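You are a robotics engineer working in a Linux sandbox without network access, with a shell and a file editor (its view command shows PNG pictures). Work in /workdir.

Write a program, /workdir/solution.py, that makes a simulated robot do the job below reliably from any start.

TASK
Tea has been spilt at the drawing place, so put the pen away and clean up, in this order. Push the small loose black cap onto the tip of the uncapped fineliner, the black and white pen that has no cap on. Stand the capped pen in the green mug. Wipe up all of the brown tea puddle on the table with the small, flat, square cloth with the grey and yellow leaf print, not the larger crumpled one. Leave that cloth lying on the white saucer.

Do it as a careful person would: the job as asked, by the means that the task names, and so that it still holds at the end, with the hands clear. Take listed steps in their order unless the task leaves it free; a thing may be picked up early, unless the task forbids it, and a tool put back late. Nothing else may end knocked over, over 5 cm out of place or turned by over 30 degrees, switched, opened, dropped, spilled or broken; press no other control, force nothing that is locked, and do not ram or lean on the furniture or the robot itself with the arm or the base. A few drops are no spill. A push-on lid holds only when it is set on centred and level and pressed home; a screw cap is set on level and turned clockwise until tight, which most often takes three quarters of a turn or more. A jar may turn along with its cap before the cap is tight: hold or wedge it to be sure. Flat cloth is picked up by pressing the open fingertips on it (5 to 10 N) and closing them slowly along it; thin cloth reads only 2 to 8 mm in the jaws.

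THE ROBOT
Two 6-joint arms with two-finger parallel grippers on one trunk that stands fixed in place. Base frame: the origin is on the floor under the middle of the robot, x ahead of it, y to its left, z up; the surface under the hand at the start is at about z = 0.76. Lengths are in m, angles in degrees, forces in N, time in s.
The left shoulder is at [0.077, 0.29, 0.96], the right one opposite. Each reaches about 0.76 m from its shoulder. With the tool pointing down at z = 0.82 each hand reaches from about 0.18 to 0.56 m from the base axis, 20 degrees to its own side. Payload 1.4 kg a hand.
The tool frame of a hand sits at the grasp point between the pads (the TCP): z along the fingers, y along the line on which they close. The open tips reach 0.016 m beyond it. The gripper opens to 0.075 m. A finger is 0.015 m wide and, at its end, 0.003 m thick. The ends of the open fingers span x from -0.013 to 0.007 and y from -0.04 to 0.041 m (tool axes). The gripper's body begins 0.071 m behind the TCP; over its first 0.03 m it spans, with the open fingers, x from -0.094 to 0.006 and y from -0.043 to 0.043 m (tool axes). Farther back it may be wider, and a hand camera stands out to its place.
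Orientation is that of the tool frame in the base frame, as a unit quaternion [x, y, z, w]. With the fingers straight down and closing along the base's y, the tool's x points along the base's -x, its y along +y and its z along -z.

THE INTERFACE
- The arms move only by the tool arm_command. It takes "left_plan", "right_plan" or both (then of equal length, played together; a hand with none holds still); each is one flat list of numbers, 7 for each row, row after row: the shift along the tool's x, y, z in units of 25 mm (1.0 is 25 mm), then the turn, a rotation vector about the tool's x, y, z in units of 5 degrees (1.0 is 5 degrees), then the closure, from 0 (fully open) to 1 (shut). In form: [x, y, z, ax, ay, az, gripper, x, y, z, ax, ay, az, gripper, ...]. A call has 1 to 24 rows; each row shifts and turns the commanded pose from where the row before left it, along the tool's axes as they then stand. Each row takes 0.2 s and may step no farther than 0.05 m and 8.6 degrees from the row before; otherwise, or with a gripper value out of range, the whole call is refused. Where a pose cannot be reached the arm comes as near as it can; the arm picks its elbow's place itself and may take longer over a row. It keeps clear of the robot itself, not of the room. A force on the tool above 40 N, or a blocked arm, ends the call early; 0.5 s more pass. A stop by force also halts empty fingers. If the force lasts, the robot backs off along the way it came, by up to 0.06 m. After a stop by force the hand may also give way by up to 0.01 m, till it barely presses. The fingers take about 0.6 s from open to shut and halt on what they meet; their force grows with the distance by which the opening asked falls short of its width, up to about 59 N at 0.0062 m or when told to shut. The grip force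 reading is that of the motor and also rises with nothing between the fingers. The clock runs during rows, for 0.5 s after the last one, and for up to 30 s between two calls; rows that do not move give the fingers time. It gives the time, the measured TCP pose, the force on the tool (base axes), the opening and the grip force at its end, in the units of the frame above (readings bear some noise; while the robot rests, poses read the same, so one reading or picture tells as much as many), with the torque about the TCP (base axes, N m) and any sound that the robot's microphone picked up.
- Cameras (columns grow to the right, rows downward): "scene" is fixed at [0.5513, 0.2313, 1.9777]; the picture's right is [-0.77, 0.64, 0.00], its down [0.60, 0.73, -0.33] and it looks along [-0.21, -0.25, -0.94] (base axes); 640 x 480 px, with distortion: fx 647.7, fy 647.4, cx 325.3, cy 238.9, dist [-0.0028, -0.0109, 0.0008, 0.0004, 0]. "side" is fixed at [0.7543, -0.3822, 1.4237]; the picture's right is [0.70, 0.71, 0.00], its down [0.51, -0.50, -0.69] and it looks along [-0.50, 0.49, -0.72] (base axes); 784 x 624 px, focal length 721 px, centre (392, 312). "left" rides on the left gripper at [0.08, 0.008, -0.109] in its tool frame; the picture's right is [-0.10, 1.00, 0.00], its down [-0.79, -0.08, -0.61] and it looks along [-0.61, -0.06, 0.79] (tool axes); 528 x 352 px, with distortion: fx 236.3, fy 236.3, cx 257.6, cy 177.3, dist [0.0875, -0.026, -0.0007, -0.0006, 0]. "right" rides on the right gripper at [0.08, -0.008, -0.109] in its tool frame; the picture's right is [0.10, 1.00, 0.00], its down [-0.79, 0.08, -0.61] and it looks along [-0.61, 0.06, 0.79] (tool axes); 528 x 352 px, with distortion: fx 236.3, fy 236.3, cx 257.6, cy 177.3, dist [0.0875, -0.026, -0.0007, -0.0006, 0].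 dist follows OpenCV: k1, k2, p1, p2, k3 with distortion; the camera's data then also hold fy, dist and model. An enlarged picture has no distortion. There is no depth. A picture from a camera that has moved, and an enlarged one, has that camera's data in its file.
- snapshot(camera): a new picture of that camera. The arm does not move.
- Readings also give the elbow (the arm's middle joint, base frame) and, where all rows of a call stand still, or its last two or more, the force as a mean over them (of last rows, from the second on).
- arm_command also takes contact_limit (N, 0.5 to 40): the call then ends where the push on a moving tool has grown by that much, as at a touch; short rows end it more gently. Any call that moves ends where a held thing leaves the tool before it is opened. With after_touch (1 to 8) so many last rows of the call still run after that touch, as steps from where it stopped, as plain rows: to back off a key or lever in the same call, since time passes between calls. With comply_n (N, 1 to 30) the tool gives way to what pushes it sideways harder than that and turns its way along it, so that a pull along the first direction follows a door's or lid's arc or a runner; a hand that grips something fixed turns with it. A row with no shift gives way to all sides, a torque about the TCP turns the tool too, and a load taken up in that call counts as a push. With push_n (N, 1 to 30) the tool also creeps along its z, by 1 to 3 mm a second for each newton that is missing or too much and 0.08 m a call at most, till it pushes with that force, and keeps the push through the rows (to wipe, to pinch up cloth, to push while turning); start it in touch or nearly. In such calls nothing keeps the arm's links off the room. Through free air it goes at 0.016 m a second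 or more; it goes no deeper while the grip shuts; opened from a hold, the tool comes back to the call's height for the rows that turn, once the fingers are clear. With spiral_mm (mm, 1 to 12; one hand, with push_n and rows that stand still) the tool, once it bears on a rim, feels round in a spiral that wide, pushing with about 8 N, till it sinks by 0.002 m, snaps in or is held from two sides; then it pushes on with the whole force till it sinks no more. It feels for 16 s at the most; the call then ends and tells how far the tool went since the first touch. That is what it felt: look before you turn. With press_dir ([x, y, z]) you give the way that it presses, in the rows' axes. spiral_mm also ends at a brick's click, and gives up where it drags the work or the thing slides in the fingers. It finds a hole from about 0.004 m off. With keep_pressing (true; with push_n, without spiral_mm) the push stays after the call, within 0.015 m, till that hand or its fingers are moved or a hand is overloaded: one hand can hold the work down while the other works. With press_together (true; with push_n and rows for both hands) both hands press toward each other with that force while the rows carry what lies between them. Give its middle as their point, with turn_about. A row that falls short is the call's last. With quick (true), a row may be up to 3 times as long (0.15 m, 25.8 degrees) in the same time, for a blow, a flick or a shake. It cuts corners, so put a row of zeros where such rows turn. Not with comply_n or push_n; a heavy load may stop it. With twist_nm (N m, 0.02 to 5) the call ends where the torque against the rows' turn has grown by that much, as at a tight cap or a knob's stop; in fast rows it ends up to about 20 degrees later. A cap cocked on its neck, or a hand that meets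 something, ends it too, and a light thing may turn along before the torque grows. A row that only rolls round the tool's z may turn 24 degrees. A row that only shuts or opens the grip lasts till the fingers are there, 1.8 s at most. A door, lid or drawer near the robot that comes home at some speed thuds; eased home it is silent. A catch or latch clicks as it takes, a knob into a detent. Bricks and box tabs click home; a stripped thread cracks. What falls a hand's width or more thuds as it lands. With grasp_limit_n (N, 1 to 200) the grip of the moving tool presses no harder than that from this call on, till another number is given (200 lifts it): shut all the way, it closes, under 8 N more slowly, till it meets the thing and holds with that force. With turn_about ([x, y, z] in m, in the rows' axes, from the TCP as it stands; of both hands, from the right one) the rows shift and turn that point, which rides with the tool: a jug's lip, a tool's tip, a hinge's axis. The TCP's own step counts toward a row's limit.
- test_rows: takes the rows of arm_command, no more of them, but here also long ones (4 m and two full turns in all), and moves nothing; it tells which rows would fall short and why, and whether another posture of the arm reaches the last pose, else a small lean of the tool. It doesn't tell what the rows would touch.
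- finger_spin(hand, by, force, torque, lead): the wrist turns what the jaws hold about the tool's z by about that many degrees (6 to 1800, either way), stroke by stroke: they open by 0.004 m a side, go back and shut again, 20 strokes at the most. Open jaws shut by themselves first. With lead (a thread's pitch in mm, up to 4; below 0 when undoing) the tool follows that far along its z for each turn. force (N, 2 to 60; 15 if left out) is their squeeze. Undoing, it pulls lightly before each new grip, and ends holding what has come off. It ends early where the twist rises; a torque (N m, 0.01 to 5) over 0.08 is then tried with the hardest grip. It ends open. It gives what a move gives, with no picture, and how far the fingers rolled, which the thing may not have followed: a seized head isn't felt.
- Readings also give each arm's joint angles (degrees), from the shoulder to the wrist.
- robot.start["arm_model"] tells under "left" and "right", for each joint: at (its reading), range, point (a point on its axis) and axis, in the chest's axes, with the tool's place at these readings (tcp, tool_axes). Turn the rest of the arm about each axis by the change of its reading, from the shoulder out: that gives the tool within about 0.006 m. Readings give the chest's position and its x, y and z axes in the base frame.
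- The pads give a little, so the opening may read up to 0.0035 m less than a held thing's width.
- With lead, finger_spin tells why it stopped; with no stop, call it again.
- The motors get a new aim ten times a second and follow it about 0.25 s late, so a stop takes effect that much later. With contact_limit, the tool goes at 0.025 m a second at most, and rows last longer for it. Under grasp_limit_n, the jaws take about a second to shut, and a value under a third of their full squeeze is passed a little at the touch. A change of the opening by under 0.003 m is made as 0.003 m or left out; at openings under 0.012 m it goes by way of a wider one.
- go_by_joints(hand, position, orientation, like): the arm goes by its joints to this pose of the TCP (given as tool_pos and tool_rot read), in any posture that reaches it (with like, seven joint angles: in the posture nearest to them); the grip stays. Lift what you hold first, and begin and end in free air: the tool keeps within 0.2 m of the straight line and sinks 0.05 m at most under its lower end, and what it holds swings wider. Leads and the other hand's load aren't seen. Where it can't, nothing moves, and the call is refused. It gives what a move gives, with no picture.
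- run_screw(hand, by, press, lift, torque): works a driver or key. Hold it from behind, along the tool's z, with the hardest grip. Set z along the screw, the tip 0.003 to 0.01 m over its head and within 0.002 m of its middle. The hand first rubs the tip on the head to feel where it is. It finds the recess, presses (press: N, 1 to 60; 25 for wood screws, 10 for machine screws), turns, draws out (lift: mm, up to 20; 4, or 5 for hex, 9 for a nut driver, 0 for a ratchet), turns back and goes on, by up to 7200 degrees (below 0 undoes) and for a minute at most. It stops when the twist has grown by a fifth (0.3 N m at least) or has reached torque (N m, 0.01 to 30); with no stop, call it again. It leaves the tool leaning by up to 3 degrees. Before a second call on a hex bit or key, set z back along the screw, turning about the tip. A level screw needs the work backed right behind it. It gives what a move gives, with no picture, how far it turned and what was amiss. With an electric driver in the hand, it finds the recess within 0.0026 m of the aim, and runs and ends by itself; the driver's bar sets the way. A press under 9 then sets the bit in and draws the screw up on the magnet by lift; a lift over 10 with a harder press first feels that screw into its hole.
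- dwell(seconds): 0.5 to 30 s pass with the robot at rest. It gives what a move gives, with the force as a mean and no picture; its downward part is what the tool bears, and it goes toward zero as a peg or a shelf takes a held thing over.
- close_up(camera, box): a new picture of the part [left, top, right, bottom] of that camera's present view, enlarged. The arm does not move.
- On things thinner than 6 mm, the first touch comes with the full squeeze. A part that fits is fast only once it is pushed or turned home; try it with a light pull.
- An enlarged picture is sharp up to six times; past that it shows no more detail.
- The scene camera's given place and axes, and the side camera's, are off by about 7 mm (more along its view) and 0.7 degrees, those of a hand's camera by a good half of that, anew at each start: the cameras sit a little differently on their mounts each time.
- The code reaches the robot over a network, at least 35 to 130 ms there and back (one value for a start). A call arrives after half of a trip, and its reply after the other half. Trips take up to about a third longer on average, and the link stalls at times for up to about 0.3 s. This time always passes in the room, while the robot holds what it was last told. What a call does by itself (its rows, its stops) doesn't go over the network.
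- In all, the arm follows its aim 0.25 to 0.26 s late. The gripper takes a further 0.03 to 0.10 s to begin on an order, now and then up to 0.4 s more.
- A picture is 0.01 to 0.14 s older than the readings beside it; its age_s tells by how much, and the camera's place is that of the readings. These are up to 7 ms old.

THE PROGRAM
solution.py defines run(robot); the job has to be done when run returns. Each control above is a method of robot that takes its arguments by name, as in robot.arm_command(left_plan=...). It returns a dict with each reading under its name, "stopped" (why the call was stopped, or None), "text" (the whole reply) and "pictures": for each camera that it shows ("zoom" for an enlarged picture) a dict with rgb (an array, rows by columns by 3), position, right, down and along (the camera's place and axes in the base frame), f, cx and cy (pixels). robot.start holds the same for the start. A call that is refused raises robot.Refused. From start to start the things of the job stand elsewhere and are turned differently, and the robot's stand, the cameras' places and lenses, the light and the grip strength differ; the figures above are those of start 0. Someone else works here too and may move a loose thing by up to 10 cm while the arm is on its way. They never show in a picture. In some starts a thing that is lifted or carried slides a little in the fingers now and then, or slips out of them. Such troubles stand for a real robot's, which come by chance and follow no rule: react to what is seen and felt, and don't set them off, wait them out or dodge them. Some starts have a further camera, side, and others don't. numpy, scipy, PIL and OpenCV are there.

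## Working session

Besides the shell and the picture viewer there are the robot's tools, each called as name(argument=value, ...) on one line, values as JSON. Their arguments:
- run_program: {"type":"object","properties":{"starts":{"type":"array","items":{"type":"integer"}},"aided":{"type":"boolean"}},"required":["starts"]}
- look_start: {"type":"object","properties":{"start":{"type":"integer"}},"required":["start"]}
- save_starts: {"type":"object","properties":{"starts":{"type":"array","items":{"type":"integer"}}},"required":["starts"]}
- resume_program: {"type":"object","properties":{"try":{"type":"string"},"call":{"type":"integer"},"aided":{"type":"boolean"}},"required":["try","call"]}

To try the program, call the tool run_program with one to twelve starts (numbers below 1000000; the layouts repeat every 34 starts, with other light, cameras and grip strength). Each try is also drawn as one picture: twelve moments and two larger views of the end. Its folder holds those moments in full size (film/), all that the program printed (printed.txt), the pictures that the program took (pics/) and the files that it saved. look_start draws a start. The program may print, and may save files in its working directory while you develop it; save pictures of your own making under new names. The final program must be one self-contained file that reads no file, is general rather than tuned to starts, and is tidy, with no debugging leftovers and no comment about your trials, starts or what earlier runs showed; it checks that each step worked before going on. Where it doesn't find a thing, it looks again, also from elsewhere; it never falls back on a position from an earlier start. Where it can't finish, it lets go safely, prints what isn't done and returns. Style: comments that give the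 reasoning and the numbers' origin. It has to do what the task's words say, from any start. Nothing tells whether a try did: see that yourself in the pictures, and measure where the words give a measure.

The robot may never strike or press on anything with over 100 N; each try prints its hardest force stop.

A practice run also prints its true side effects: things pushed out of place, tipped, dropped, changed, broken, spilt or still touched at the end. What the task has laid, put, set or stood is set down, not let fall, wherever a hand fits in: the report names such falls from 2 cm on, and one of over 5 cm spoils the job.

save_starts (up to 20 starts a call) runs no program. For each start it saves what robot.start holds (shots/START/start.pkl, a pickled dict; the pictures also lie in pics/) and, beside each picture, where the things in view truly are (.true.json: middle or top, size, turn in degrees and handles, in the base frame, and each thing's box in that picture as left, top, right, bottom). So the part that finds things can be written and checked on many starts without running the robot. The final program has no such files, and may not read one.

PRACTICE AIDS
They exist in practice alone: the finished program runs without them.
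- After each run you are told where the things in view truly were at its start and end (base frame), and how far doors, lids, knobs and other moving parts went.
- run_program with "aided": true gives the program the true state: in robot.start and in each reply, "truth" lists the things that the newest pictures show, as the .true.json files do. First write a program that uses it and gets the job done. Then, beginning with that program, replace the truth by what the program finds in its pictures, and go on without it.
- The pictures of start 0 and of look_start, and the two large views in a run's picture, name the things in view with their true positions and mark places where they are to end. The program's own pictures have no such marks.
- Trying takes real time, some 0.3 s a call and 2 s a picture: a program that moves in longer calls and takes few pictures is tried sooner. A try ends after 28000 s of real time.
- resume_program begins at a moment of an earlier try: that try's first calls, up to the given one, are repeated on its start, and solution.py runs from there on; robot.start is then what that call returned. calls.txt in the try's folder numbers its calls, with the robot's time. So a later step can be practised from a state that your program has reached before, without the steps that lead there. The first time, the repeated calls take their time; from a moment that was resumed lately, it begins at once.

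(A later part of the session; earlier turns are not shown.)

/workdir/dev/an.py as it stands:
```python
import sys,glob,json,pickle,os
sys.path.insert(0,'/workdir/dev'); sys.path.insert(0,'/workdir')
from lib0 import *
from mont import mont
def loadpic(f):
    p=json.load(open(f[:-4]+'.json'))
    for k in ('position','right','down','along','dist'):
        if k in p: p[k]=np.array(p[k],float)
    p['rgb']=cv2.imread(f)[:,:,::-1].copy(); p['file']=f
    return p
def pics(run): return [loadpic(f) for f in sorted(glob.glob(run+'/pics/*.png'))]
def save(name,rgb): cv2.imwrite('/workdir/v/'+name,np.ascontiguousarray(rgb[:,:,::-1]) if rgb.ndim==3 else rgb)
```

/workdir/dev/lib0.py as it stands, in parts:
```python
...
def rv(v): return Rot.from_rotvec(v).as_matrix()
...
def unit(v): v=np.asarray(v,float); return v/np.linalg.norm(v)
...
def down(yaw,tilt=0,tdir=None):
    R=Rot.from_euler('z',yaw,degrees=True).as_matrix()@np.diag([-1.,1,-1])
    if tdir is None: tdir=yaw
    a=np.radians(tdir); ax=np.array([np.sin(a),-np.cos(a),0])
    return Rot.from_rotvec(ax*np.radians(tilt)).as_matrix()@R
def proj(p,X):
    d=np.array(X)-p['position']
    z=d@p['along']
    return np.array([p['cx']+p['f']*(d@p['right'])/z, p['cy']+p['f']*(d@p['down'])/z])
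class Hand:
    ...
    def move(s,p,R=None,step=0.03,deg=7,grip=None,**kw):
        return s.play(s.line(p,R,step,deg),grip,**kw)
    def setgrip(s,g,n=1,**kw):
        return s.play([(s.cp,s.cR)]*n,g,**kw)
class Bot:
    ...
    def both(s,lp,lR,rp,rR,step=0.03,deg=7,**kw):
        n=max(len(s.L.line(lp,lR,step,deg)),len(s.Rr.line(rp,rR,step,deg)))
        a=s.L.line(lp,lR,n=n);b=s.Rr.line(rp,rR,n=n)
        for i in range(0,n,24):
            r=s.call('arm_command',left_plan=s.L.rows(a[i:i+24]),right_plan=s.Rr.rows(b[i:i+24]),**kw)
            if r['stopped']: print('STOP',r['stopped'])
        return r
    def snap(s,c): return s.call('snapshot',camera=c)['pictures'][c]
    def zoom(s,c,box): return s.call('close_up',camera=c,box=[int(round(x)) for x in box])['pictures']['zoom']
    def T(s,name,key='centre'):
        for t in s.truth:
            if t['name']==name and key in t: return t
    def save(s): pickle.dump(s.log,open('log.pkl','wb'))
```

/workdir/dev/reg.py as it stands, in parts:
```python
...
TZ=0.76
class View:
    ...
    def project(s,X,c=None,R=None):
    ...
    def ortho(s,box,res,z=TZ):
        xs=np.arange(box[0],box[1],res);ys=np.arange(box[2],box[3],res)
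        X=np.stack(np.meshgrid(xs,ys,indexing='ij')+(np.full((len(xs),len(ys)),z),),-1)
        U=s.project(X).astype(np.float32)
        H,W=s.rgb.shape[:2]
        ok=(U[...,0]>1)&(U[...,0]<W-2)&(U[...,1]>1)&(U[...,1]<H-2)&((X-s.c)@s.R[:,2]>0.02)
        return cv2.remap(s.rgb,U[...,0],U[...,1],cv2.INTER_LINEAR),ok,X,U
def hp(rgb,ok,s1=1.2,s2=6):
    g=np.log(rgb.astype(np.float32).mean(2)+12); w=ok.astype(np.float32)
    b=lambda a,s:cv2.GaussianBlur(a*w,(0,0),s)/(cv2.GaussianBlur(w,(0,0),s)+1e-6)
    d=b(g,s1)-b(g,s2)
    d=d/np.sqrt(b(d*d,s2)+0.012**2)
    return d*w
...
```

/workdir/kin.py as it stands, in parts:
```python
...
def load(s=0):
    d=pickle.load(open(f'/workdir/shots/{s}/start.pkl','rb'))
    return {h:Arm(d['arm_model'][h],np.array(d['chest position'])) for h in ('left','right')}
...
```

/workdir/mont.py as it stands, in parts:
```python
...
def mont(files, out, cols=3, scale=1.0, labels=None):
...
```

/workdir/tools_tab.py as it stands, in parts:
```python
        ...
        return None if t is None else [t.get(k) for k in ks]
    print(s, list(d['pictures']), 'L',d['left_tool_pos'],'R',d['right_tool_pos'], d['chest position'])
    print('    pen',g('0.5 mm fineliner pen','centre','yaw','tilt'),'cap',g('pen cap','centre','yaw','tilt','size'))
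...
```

View /workdir/v/a.png

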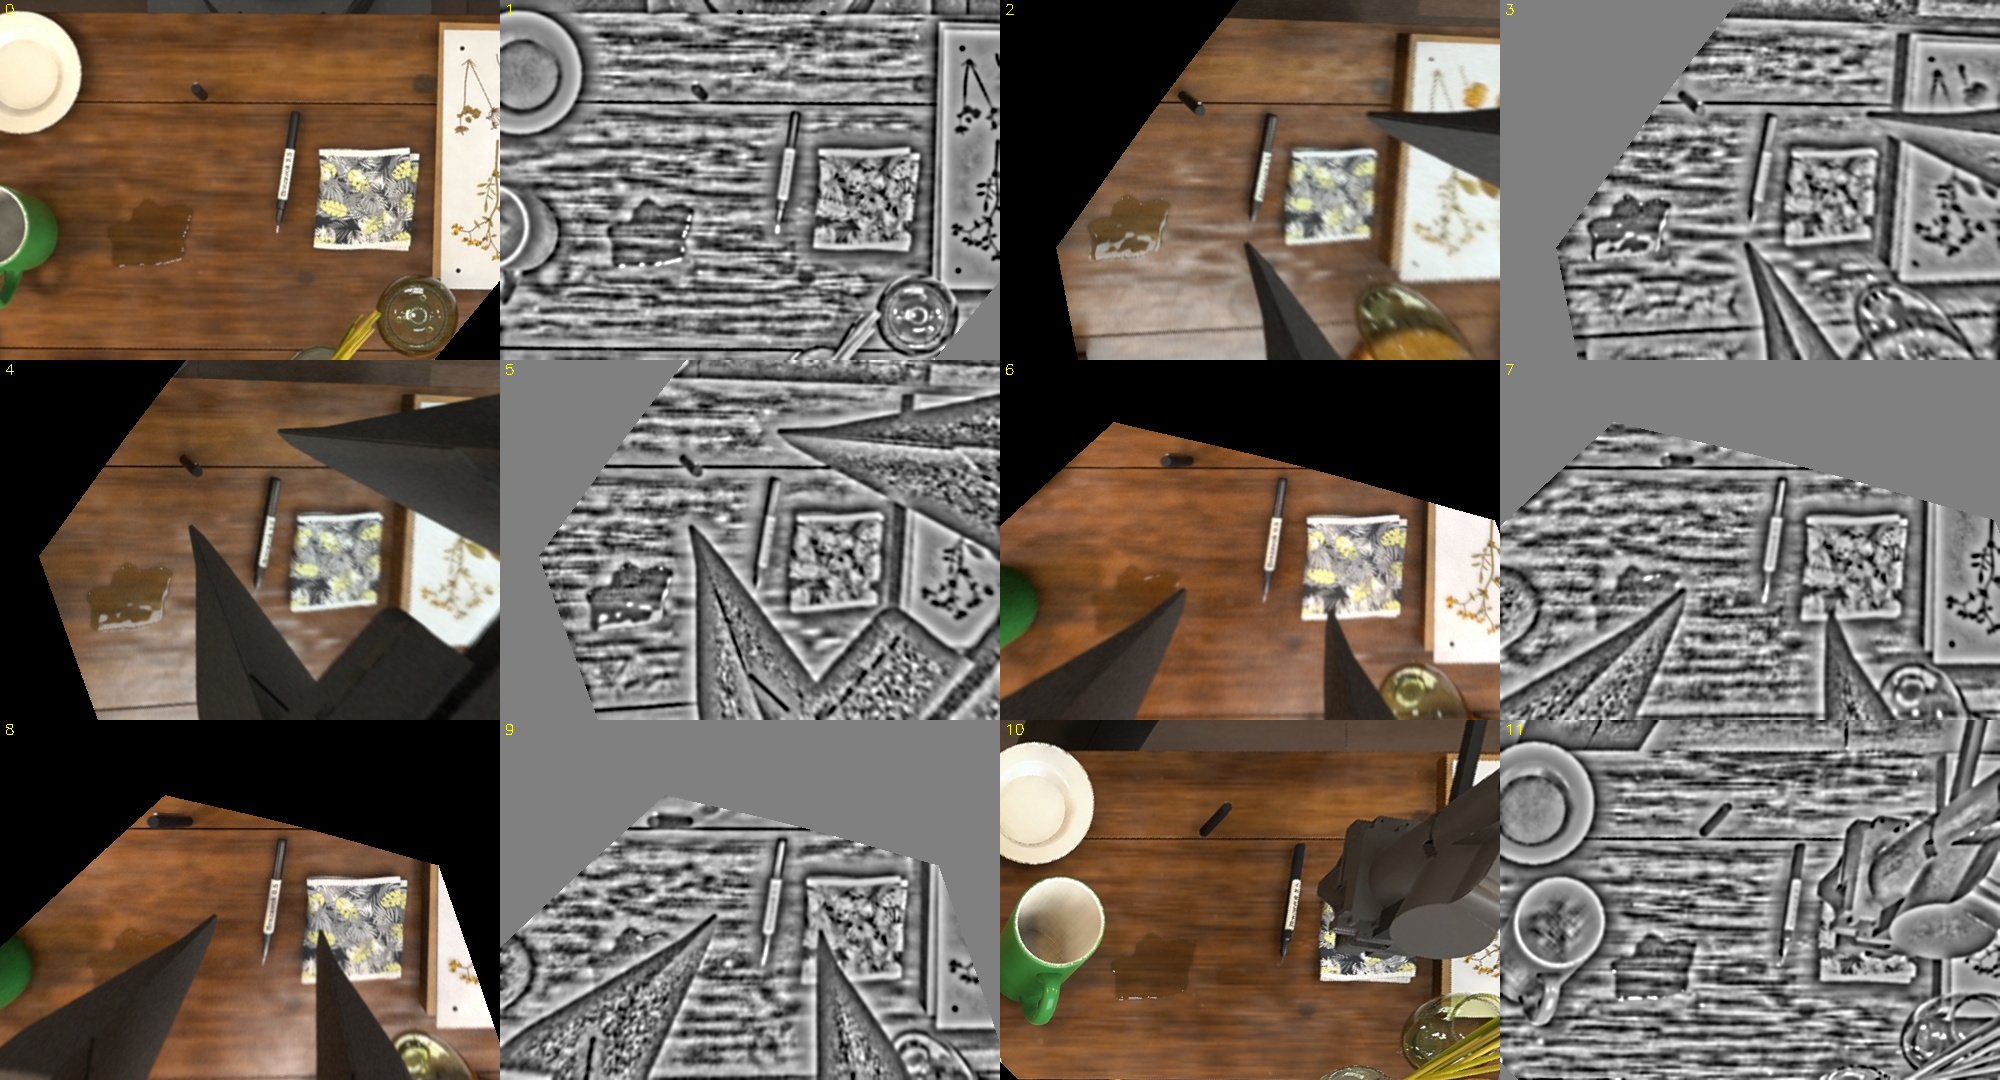

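```bash
cd /workdir; cat > dev/reg2.py <<'E'
from reg import *
BOX=(0.2,0.7,-0.42,0.42); RES=0.001
def hand_mask(v):
    H,W=v.rgb.shape[:2]
    g=cv2.GaussianBlur(v.rgb.astype(np.float32),(0,0),1.5)
    dark=((g.max(2)<85)&(g.max(2)-g.min(2)<22)).astype(np.uint8)
    dark[int(H*0.8):]=1
    n,l=cv2.connectedComponents(cv2.morphologyEx(dark,cv2.MORPH_OPEN,np.ones((3,3))))
    m=(l==l[H-2,W//2]).astype(np.uint8)
    return cv2.dilate(m,np.ones((7,7)))>0
def wood(o):
    f=o.astype(np.float32)
    m=((f[...,0]>f[...,2]*1.12+4)&(f[...,0]>f[...,1]*1.05)&(f.mean(2)<215)).astype(np.uint8)
    m=cv2.morphologyEx(m,cv2.MORPH_CLOSE,np.ones((5,5)))
    return cv2.erode(m,np.ones((5,5)))>0
def register(v,M,Mok,hand=True,verbose=False):
    c0,R0=v.c.copy(),v.R.copy()
    hm=hand_mask(v) if hand else np.zeros(v.rgb.shape[:2],bool)
    x=np.zeros(6); piv=c0+R0[:,2]*0.135
    def pose(x):
        D=rv(x[3:]); return piv+x[:3]+D@(c0-piv),D@R0
    for it,(S,h,st) in enumerate(((36,22,16),(10,16,12),(4,14,10),(3,14,10))):
        v.c,v.R=pose(x)
        o,ok,X,U=v.ortho(BOX,RES)
        ok&=cv2.remap(hm.astype(np.uint8),U[...,0],U[...,1],cv2.INTER_NEAREST)==0
        d=X-v.c; dist=np.linalg.norm(d,axis=2)
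        if hand: ok&=(dist*dist/np.abs(d[...,2])/v.f[0]<0.004)
        ok&=wood(o)
        I=hp(o,ok); cov=cv2.blur(ok.astype(np.float32),(2*h+1,2*h+1))
        A=[];B=[];Wt=[]
        for i in range(h+S,I.shape[0]-h-S,st):
            for j in range(h+S,I.shape[1]-h-S,st):
                if cov[i,j]<0.7: continue
                r=cv2.matchTemplate(M[i-h-S:i+h+S+1,j-h-S:j+h+S+1],I[i-h:i+h+1,j-h:j+h+1],cv2.TM_CCORR_NORMED)
                a,b=np.unravel_index(r.argmax(),r.shape)
                if r[a,b]<0.4 or a in(0,2*S) or b in(0,2*S): continue
                g=np.array([r[a+1,b]-r[a-1,b],r[a,b+1]-r[a,b-1]])/2
                hxy=(r[a+1,b+1]+r[a-1,b-1]-r[a+1,b-1]-r[a-1,b+1])/4
                Hs=-np.array([[r[a+1,b]+r[a-1,b]-2*r[a,b],hxy],[hxy,r[a,b+1]+r[a,b-1]-2*r[a,b]]])
                if np.linalg.eigvalsh(Hs)[0]<1e-3: continue
                dd=np.clip(np.linalg.solve(Hs,g),-1,1)
                A.append((X[i,j]-v.c)@v.R); B.append(X[i,j,:2]+(np.array([a,b])-S+dd)*RES)
                Wt.append(np.linalg.cholesky(Hs/(1.05-r[a,b])).T)
        if len(A)<8: v.c,v.R=c0,R0; return None
        A,B,Wt=map(np.array,(A,B,Wt))
        def hit(x):
            c,R=pose(x); d=A@R.T
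            return c[:2]+d[:,:2]*((TZ-c[2])/d[:,2:])-B
        def res(x,k=slice(None)): return np.r_[np.einsum('nij,nj->ni',Wt[k],hit(x)[k]).ravel()/RES/0.3,x[:3]/0.012,x[3:]/0.06]
        if it==0:
            e0=hit(x); Jc=np.stack([(hit(x+1e-4*np.eye(6)[k])-e0)/1e-4 for k in range(6)],-1)
            rng=np.random.default_rng(0);best=(-1,None)
            pr=np.diag(1/np.array([0.012]*3+[0.06]*3)**2)*0.002**2
            for t in range(400):
                k=rng.choice(len(A),3,replace=False); Jk=Jc[k].reshape(-1,6)
                dx=-np.linalg.solve(Jk.T@Jk+pr,Jk.T@e0[k].ravel())
                inl=np.linalg.norm(e0+Jc@dx,axis=1)<0.004
                if inl.sum()>best[0]: best=(inl.sum(),dx,inl)
            x=least_squares(res,best[1],args=(best[2],),loss='cauchy',f_scale=3).x
        else:
            sol=least_squares(res,x,loss='cauchy',f_scale=1.5); x=sol.x
        e=np.linalg.norm(hit(x),axis=1)
        if verbose: print(it,len(A),(e<0.0015).sum(),np.median(e)*1000)
    v.c,v.R=pose(x)
    return x,len(A),(e<0.0015).sum(),np.sqrt(np.diag(np.linalg.inv(sol.jac.T@sol.jac)))
if __name__=='__main__':
  np.set_printoptions(precision=1,suppress=True,linewidth=200)
  for s in (0,1,12):
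    P=pics(f'runs/006_start{s}')
    m=View([p for p in P if 'zoom' in p['file']][0]); o,ok,_,_=m.ortho(BOX,RES); ok&=wood(o); M=hp(o,ok)
    for p in P:
        n=p['file'].split('/')[-1]
        if 'zoom' in n or 'scene' in n: continue
        t=time.time()
        r=register(View(p),M,ok,'side' not in n)
        print(s,n,None if r is None else (r[0][:3]*1000,np.degrees(r[0][3:]),r[1],int(r[2]),r[3][:3]*1000),round(time.time()-t,1))
E
python3 dev/reg2.py | sed 's/array//g'
```

```text
0 000_left.png (([-8. , 10.5, -1.4]), ([ 1.1, -0.3, -0.3]), 655, 513, ([0.1, 0.2, 0.2])) 1.2
0 000_right.png (([-4.9,  1.6,  5.2]), ([ 2.8, -3.3,  0.8]), 612, 473, ([0.1, 0.2, 0.2])) 1.1
0 000_side.png (([-7. , -6.7, 12.2]), ([-0.2,  0.2, -0.1]), 1282, 1158, ([0.2, 0.2, 0.2])) 2.0
0 007_right.png (([-7. ,  8.8,  8.7]), ([ 3.2, -1.4,  1.3]), 405, 321, ([0.1, 0.2, 0.1])) 1.0
0 009_right.png (([-6.9,  8.4,  8.6]), ([ 3.2, -1.5,  1.4]), 293, 219, ([0.1, 0.2, 0.2])) 0.8
0 011_right.png (([-8.2,  9.3,  8.3]), ([ 3.2, -1.6,  1.7]), 293, 208, ([0.1, 0.2, 0.2])) 0.7
0 016_right.png (([-8. ,  9. ,  8.4]), ([ 3.3, -1.5,  1.6]), 270, 188, ([0.1, 0.2, 0.2])) 0.7
0 020_right.png (([-7.1,  8.4,  8.5]), ([ 3. , -1.2,  1.4]), 265, 181, ([0.1, 0.2, 0.2])) 0.7
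0 025_right.png (([-7.4,  8.7,  8.7]), ([ 3.2, -1.3,  1.5]), 255, 181, ([0.1, 0.2, 0.2])) 0.7
0 027_right.png (([-7. , 11.1,  2.4]), ([ 3.8, -1.2,  1. ]), 402, 330, ([0.1, 0.1, 0.1])) 0.9
0 029_right.png (([-4.1,  1.7,  5. ]), ([ 2.8, -3.3,  1. ]), 542, 385, ([0.1, 0.2, 0.2])) 1.1
0 033_left.png (([-5.7, 10. , -1.2]), ([ 1.1, -0.3, -0.1]), 584, 488, ([0.1, 0.1, 0.1])) 1.1
0 035_left.png (([-5.8, 11.5, -1.7]), ([ 1.1, -0.1, -0. ]), 339, 274, ([0.1, 0.1, 0.1])) 0.8
0 038_left.png (([-5.5, 11.3, -1.8]), ([ 1. , -0.2, -0.1]), 325, 246, ([0.1, 0.2, 0.2])) 0.8
0 041_side.png (([-7.1, -6.6, 12.4]), ([-0.2,  0.2, -0.1]), 1218, 1118, ([0.2, 0.2, 0.2])) 2.0
1 000_left.png (([ 2.4, -1.5, -3.3]), ([-1.3,  2. , -4.6]), 141, 120, ([0.5, 0.7, 1.1])) 0.7
1 000_right.png (([-2.5, -5. ,  6.8]), ([-3.6,  0.9,  0.3]), 579, 433, ([0.2, 0.2, 0.2])) 1.4
1 000_side.png (([ 2.7, -7.6,  0.3]), ([ 0.2, -0.1, -0.1]), 999, 875, ([0.3, 0.4, 0.3])) 2.2
1 007_right.png (([ -2.7, -10.9,   0.1]), ([-3.1, -0.7, -0.2]), 450, 377, ([0.1, 0.1, 0.1])) 1.2
1 009_right.png (([ -3. , -10.5,  -0.4]), ([-3. , -0.8, -0.1]), 373, 288, ([0. , 0.1, 0.1])) 1.1
1 011_right.png (([ -3.4, -10.3,  -1.1]), ([-3.1, -0.7,  0. ]), 343, 259, ([0.1, 0.1, 0.1])) 1.0
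1 016_right.png (([ -1.8, -11.6,  -0.6]), ([-3. , -0.8, -0.3]), 356, 259, ([0.1, 0.1, 0.1])) 1.0
1 020_right.png (([ -1.9, -12.1,  -1.1]), ([-3.1, -0.6, -0.2]), 349, 268, ([0.1, 0.2, 0.1])) 0.9
1 025_right.png (([ -2. , -12. ,  -0.8]), ([-3.1, -0.7, -0.2]), 305, 224, ([0.1, 0.2, 0.1])) 0.9
1 027_right.png (([-1.7, -8.8,  1.8]), ([-3. , -1. ,  0.7]), 464, 386, ([0.1, 0.1, 0.1])) 1.2
1 029_right.png (([-3.6, -8.8,  3. ]), ([-2.5,  0.5,  0.6]), 453, 369, ([0.2, 0.2, 0.3])) 1.0
1 033_left.png (([ 1.7, -3. , -0.8]), ([ 1.6,  0.7, -4.3]), 582, 491, ([0.1, 0.1, 0.1])) 1.0
1 035_left.png (([ 1.9, -1.7, -1.1]), ([ 1.6,  0.9, -4.4]), 281, 225, ([0.1, 0.1, 0.1])) 0.7
1 039_left.png (([ 2.7, -1.2, -3.2]), ([ 0.6,  1.7, -4.5]), 299, 222, ([0.1, 0.1, 0.1])) 0.8
1 041_side.png (([ 3. , -6.3,  0.8]), ([ 0.1, -0.1, -0. ]), 951, 835, ([0.3, 0.5, 0.3])) 2.1
12 000_left.png (([22.2, 15.7,  4.6]), ([4.2, 1.9, 2.6]), 783, 576, ([0.1, 0.2, 0.2])) 1.4
12 000_right.png (([17.5,  1.5,  1.3]), ([-3.3,  0.4,  0.8]), 705, 537, ([0.1, 0.2, 0.1])) 1.5
12 000_side.png (([ 7. , 10.5, 11. ]), ([ 0.3, -0.5,  0.6]), 1466, 1283, ([0.3, 0.4, 0.3])) 2.0
12 007_right.png (([17.9, -3.1, -2.5]), ([-3.6, -0.9, -0.1]), 606, 490, ([0.1, 0.1, 0.1])) 1.0
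12 009_right.png (([19.1, -4. , -2.4]), ([-3.5, -0.9, -0. ]), 368, 268, ([0. , 0.1, 0.1])) 0.8
12 011_right.png (([18. , -3.4, -3.1]), ([-3.5, -0.8,  0.2]), 296, 228, ([0.1, 0.1, 0.1])) 0.7
12 015_right.png (([17.8, -3.1, -2.4]), ([-3.4, -0.9,  0.1]), 370, 287, ([0. , 0.1, 0.1])) 0.7
12 020_right.png (([19.2, -4.5, -3. ]), ([-3.5, -0.8, -0. ]), 307, 225, ([0.1, 0.1, 0.1])) 0.7
12 024_right.png (([19.8, -4.3, -3.1]), ([-3.6, -0.8, -0.1]), 292, 226, ([0.1, 0.2, 0.1])) 0.7
12 027_right.png (([17.9, -1.6,  1. ]), ([-3.4, -1.6,  0.9]), 527, 412, ([0. , 0.1, 0.1])) 0.9
12 029_right.png (([18.5,  2.5,  1.8]), ([-2.6,  1.6,  0.9]), 569, 405, ([0.2, 0.2, 0.2])) 1.2
12 033_left.png (([21.4, 14.9,  5.3]), ([4.3, 1.9, 2.7]), 461, 337, ([0.1, 0.2, 0.1])) 0.9
12 035_left.png (([21.8, 15.9,  5.2]), ([4. , 1.9, 2.5]), 287, 201, ([0.1, 0.2, 0.1])) 0.7
12 038_left.png (([22.5, 16.1,  4.9]), ([3.9, 1.9, 2.3]), 333, 210, ([0.1, 0.2, 0.2])) 0.8
12 040_side.png (([ 6.5,  9.6, 11.7]), ([ 0.4, -0.5,  0.6]), 1252, 1065, ([0.3, 0.4, 0.4])) 1.9
```

```bash
cd /workdir; cat >> dev/lib0.py <<'E'
    def zoom_at(s,c,X,k):
        p=s.robot.start['pictures'][c] if c in('scene','side') else s.cam(c)
        H,W=p['rgb'].shape[:2]; u,v=proj(p,X); w,h=W/k/2,H/k/2
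        u=np.clip(u,w,W-w);v=np.clip(v,h,H-h)
        return s.zoom(c,[u-w,v-h,u+w,v+h])
E
cat > dev/e2.py <<'E'
def run(robot):
    b=Bot(robot); L,R=b.L,b.Rr
    b.both([0.2,0.52,0.97],down(45),[0.5,-0.15,1.02],down(25,80),step=0.04)
    cam=robot.start['pictures']['scene']['position']
    p=np.array([0.52,-0.12,1.02]); z0=np.array([np.cos(0.4),np.sin(0.4),0])
    v=unit(p-0.12*z0-cam); z=unit(z0-v*(z0@v))
    R0=np.array([v,np.cross(z,v),z]).T
    R.move(p,R0); b.zoom_at('scene',p-0.13*z,1.8)
    R.setgrip(0.87,3); b.zoom_at('scene',p-0.05*z,3.5)
    R.move(p,R0@rv([0,0,np.pi/2])); b.zoom_at('scene',p-0.13*z,1.8); b.zoom_at('scene',p-0.05*z,3.5)
    b.save()
E
cat dev/lib0.py dev/e2.py > solution.py
```

```text
(no output)
```

run_program(starts=[4])

```text
start 4: the program ran to its end; ended at 9 s after 8 calls; force stops 0; side effects: none; picture: runs/007_start4/film.png
truly, at the start (base frame, m): 0.5 mm fineliner pen middle [0.416, 0.084, 0.765], turned -99.0 degrees; mug top [0.483, -0.261, 0.767], turned 80.0 degrees; leaf print cloth middle [0.442, 0.163, 0.763], its own corners [[0.397, 0.215, 0.762], [0.392, 0.205, 0.766], [0.488, 0.206, 0.766], [0.493, 0.204, 0.762]], 55% lying open; saucer middle [0.338, -0.113, 0.769], turned -179.0 degrees; mug middle [0.486, -0.243, 0.807], turned 80.0 degrees; pen cap middle [0.339, 0.0, 0.779], turned -90.0 degrees; pressed cranesbill middle [0.343, 0.276, 0.773], turned -90.0 degrees; pressed rock rose middle [0.323, 0.306, 0.773], turned -90.0 degrees; pressed flowering sprig middle [0.443, 0.288, 0.773], turned -90.0 degrees; pressed dandelion leaf middle [0.371, 0.335, 0.773], turned -90.0 degrees; flower press board middle [0.396, 0.331, 0.766], turned -91.0 degrees; blotting board middle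 [0.404, 0.338, 0.772], turned -90.0 degrees; magnifying glass middle [0.4, -0.429, 0.764], turned -90.0 degrees; round glass cup middle [0.557, 0.214, 0.794], turned -48.0 degrees; pressed seed head middle [0.344, 0.395, 0.773], turned -90.0 degrees; rubber stamp middle [0.62, -0.12, 0.799], turned -90.0 degrees
truly, at the end (base frame, m): 0.5 mm fineliner pen middle [0.416, 0.084, 0.765], turned -99.0 degrees; mug top [0.483, -0.261, 0.767], turned 80.0 degrees; leaf print cloth middle [0.442, 0.163, 0.763], its own corners [[0.397, 0.215, 0.762], [0.392, 0.205, 0.766], [0.488, 0.206, 0.766], [0.493, 0.204, 0.762]], 55% lying open; saucer middle [0.338, -0.113, 0.769], turned -179.0 degrees; rubber stamp middle [0.62, -0.12, 0.799], turned -90.0 degrees; mug middle [0.486, -0.243, 0.807], turned 80.0 degrees; pressed seed head middle [0.344, 0.395, 0.773], turned -90.0 degrees; mobile phone middle [0.397, 0.503, 0.764], turned -89.0 degrees; 0.3 mm fineliner pen middle [0.415, 0.59, 0.765], turned -101.0 degrees; pressed dandelion middle [0.397, 0.407, 0.773], turned -90.0 degrees; phone side button middle [0.419, 0.467, 0.765], slid to -0.0 (shut 0.0, open 0.001); pad of herb labels middle [0.61, -0.27, 0.764], turned -90.0 degrees; magnifying glass middle [0.45, 0.558, 0.764], turned -5.0 degrees; pressed rock rose middle [0.323, 0.306, 0.773], turned -90.0 degrees; lemongrass bunch middle [0.592, 0.149, 0.875], turned -90.0 degrees; pen cap middle [0.339, 0.0, 0.779], turned -90.0 degrees
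truly, parts that move: phone side button slides from 0 (shut) to 1 (open) mm: -0 at the start, -0 to -0 on the way, -0 at the end
```

```bash
cd /workdir; cat > dev/t1.py <<'E'
from reg import *
run='runs/007_start4'
log=[e for e in pickle.load(open(run+'/log.pkl','rb'))]
Z=[p for p in pics(run) if 'zoom' in p['file']]
poses=[]
for e in log:
    if 'right_tool_pos' in e['r']: last=e['r']
    if e['name']=='close_up': poses.append((np.array(last['right_tool_pos']),Rot.from_quat(last['right_tool_rot']).as_matrix()))
out=[]
for k,(p,(t,R)) in enumerate(zip(Z,poses)):
    v=View(p); big=k in(0,2); res=0.0005 if big else 0.00025
    zs=np.arange(-0.3 if big else -0.13,0.04,res); xs=np.arange(-0.16 if big else -0.11,0.14 if big else 0.04,res)
    if k==1: xs=xs+0.035
    a=R[:,1] if k<2 else R[:,0]
    X=t+xs[:,None,None]*a+zs[None,:,None]*R[:,2]
    U=v.project(X).astype(np.float32); o=cv2.remap(v.rgb,U[...,0],U[...,1],cv2.INTER_LINEAR)
    o=(255*(o/255.)**0.7).astype(np.uint8)[:,:,::-1].copy()
    st=0.04 if big else 0.02
    for z in np.arange(-0.28,0.04,st):
        j=int((z-zs[0])/res); o[::4,j:j+1 if j>=0 else 0]=(255,255,0); cv2.putText(o,f'{z*1000:.0f}',(j+1,30),0,0.4,(0,255,255))
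    for x in np.arange(-0.16,0.14,st):
        j=int((x-xs[0])/res); o[j:j+1 if j>=0 else 0,::4]=(255,255,0); cv2.putText(o,f'{x*1000:.0f}',(1,j-2),0,0.4,(0,255,255))
    out.append(o)
mont(out,'v/a.png',2)
E
python3 dev/t1.py
```

```text
(no output)
```

View /workdir/v/a.png

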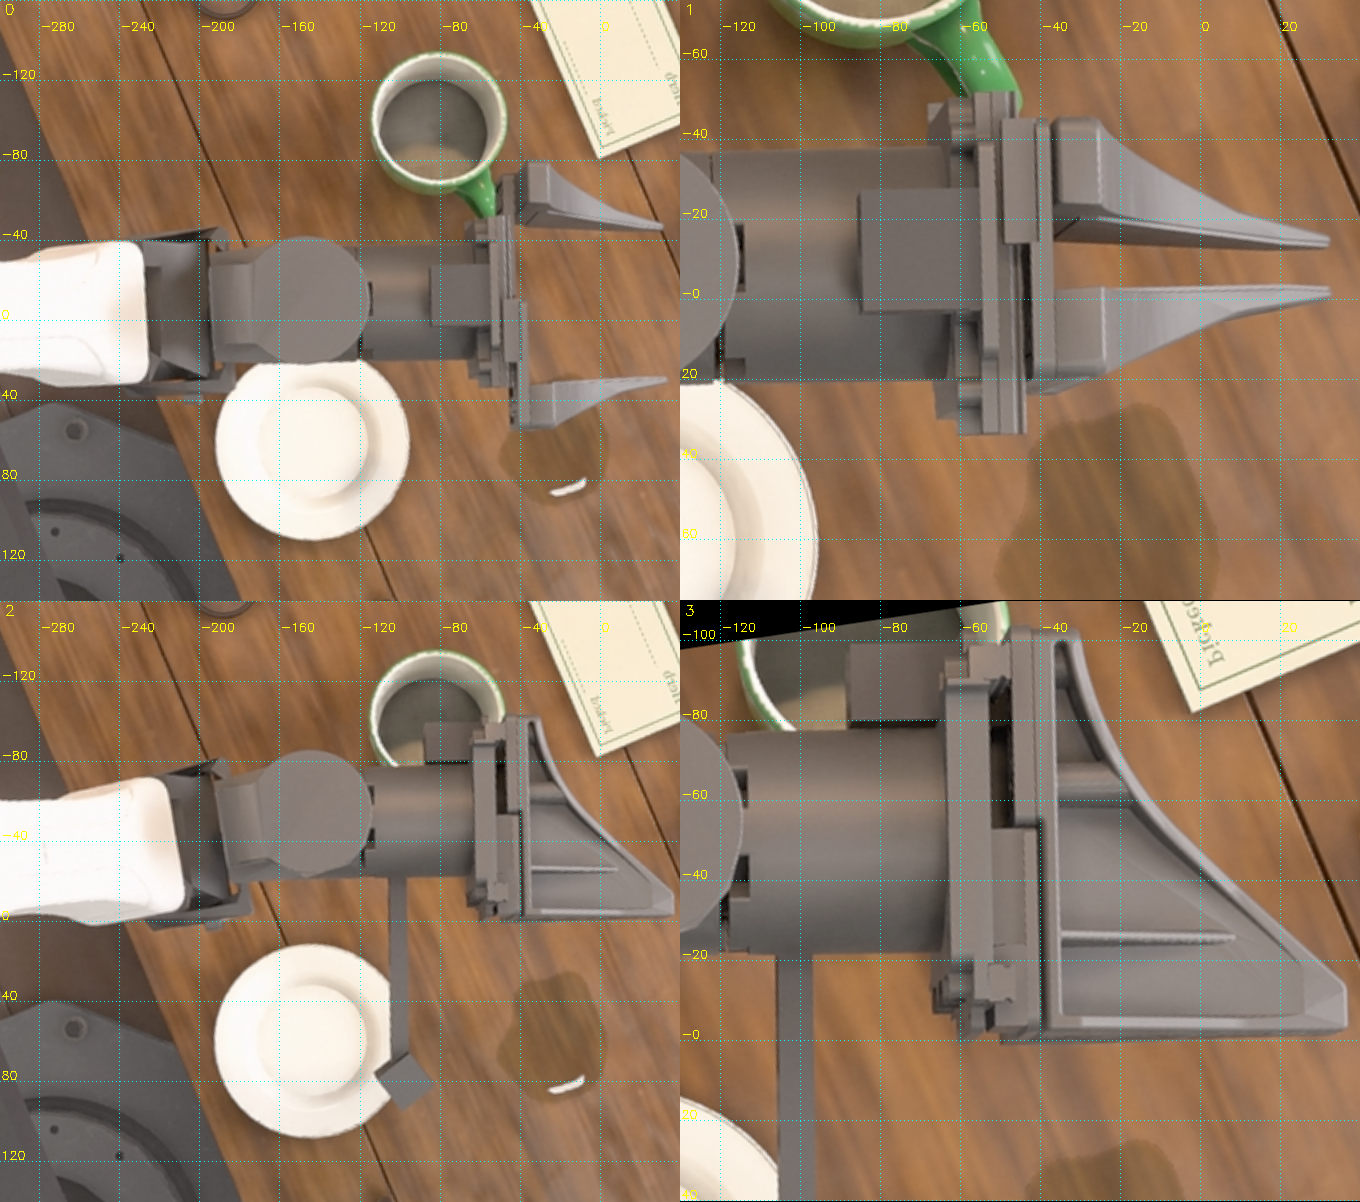

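```bash
cd /workdir; cat > dev/t2.py <<'E'
from reg import *
out=[]
for s,c,z in ((4,'scene',0.86),(5,'side',0.86),(7,'side',0.86),(4,'scene',0.985),(5,'side',0.985),(7,'side',0.985)):
    p=loadpic(f'shots/{s}/pics/000_{c}.png'); v=View(p)
    off={7:(0.05,-0.05)}.get(s,(0,0)) if z>0.9 else (0,0)
    box=(-0.1,0.3,-0.3,0.3) if z<0.9 else (0.35,0.75,-0.15,0.45)
    o,ok,X,U=v.ortho((box[0]+off[0],box[1]+off[0],box[2]+off[1],box[3]+off[1]),0.001,z)
    o=(255*(o/255.)**0.6).astype(np.uint8)[:,:,::-1].copy()
    for i in range(0,400,50):
        o[i,::4]=(255,255,0); cv2.putText(o,f'{box[0]+i/1000:.2f}',(1,i-2),0,0.4,(0,255,255))
    for j in range(0,600,50):
        o[::4,j]=(255,255,0); cv2.putText(o,f'{box[2]+j/1000:.2f}',(j+1,395),0,0.4,(0,255,255))
    out.append(o)
mont(out,'v/a.png',3)
E
python3 dev/t2.py
```

```text
(no output)
```

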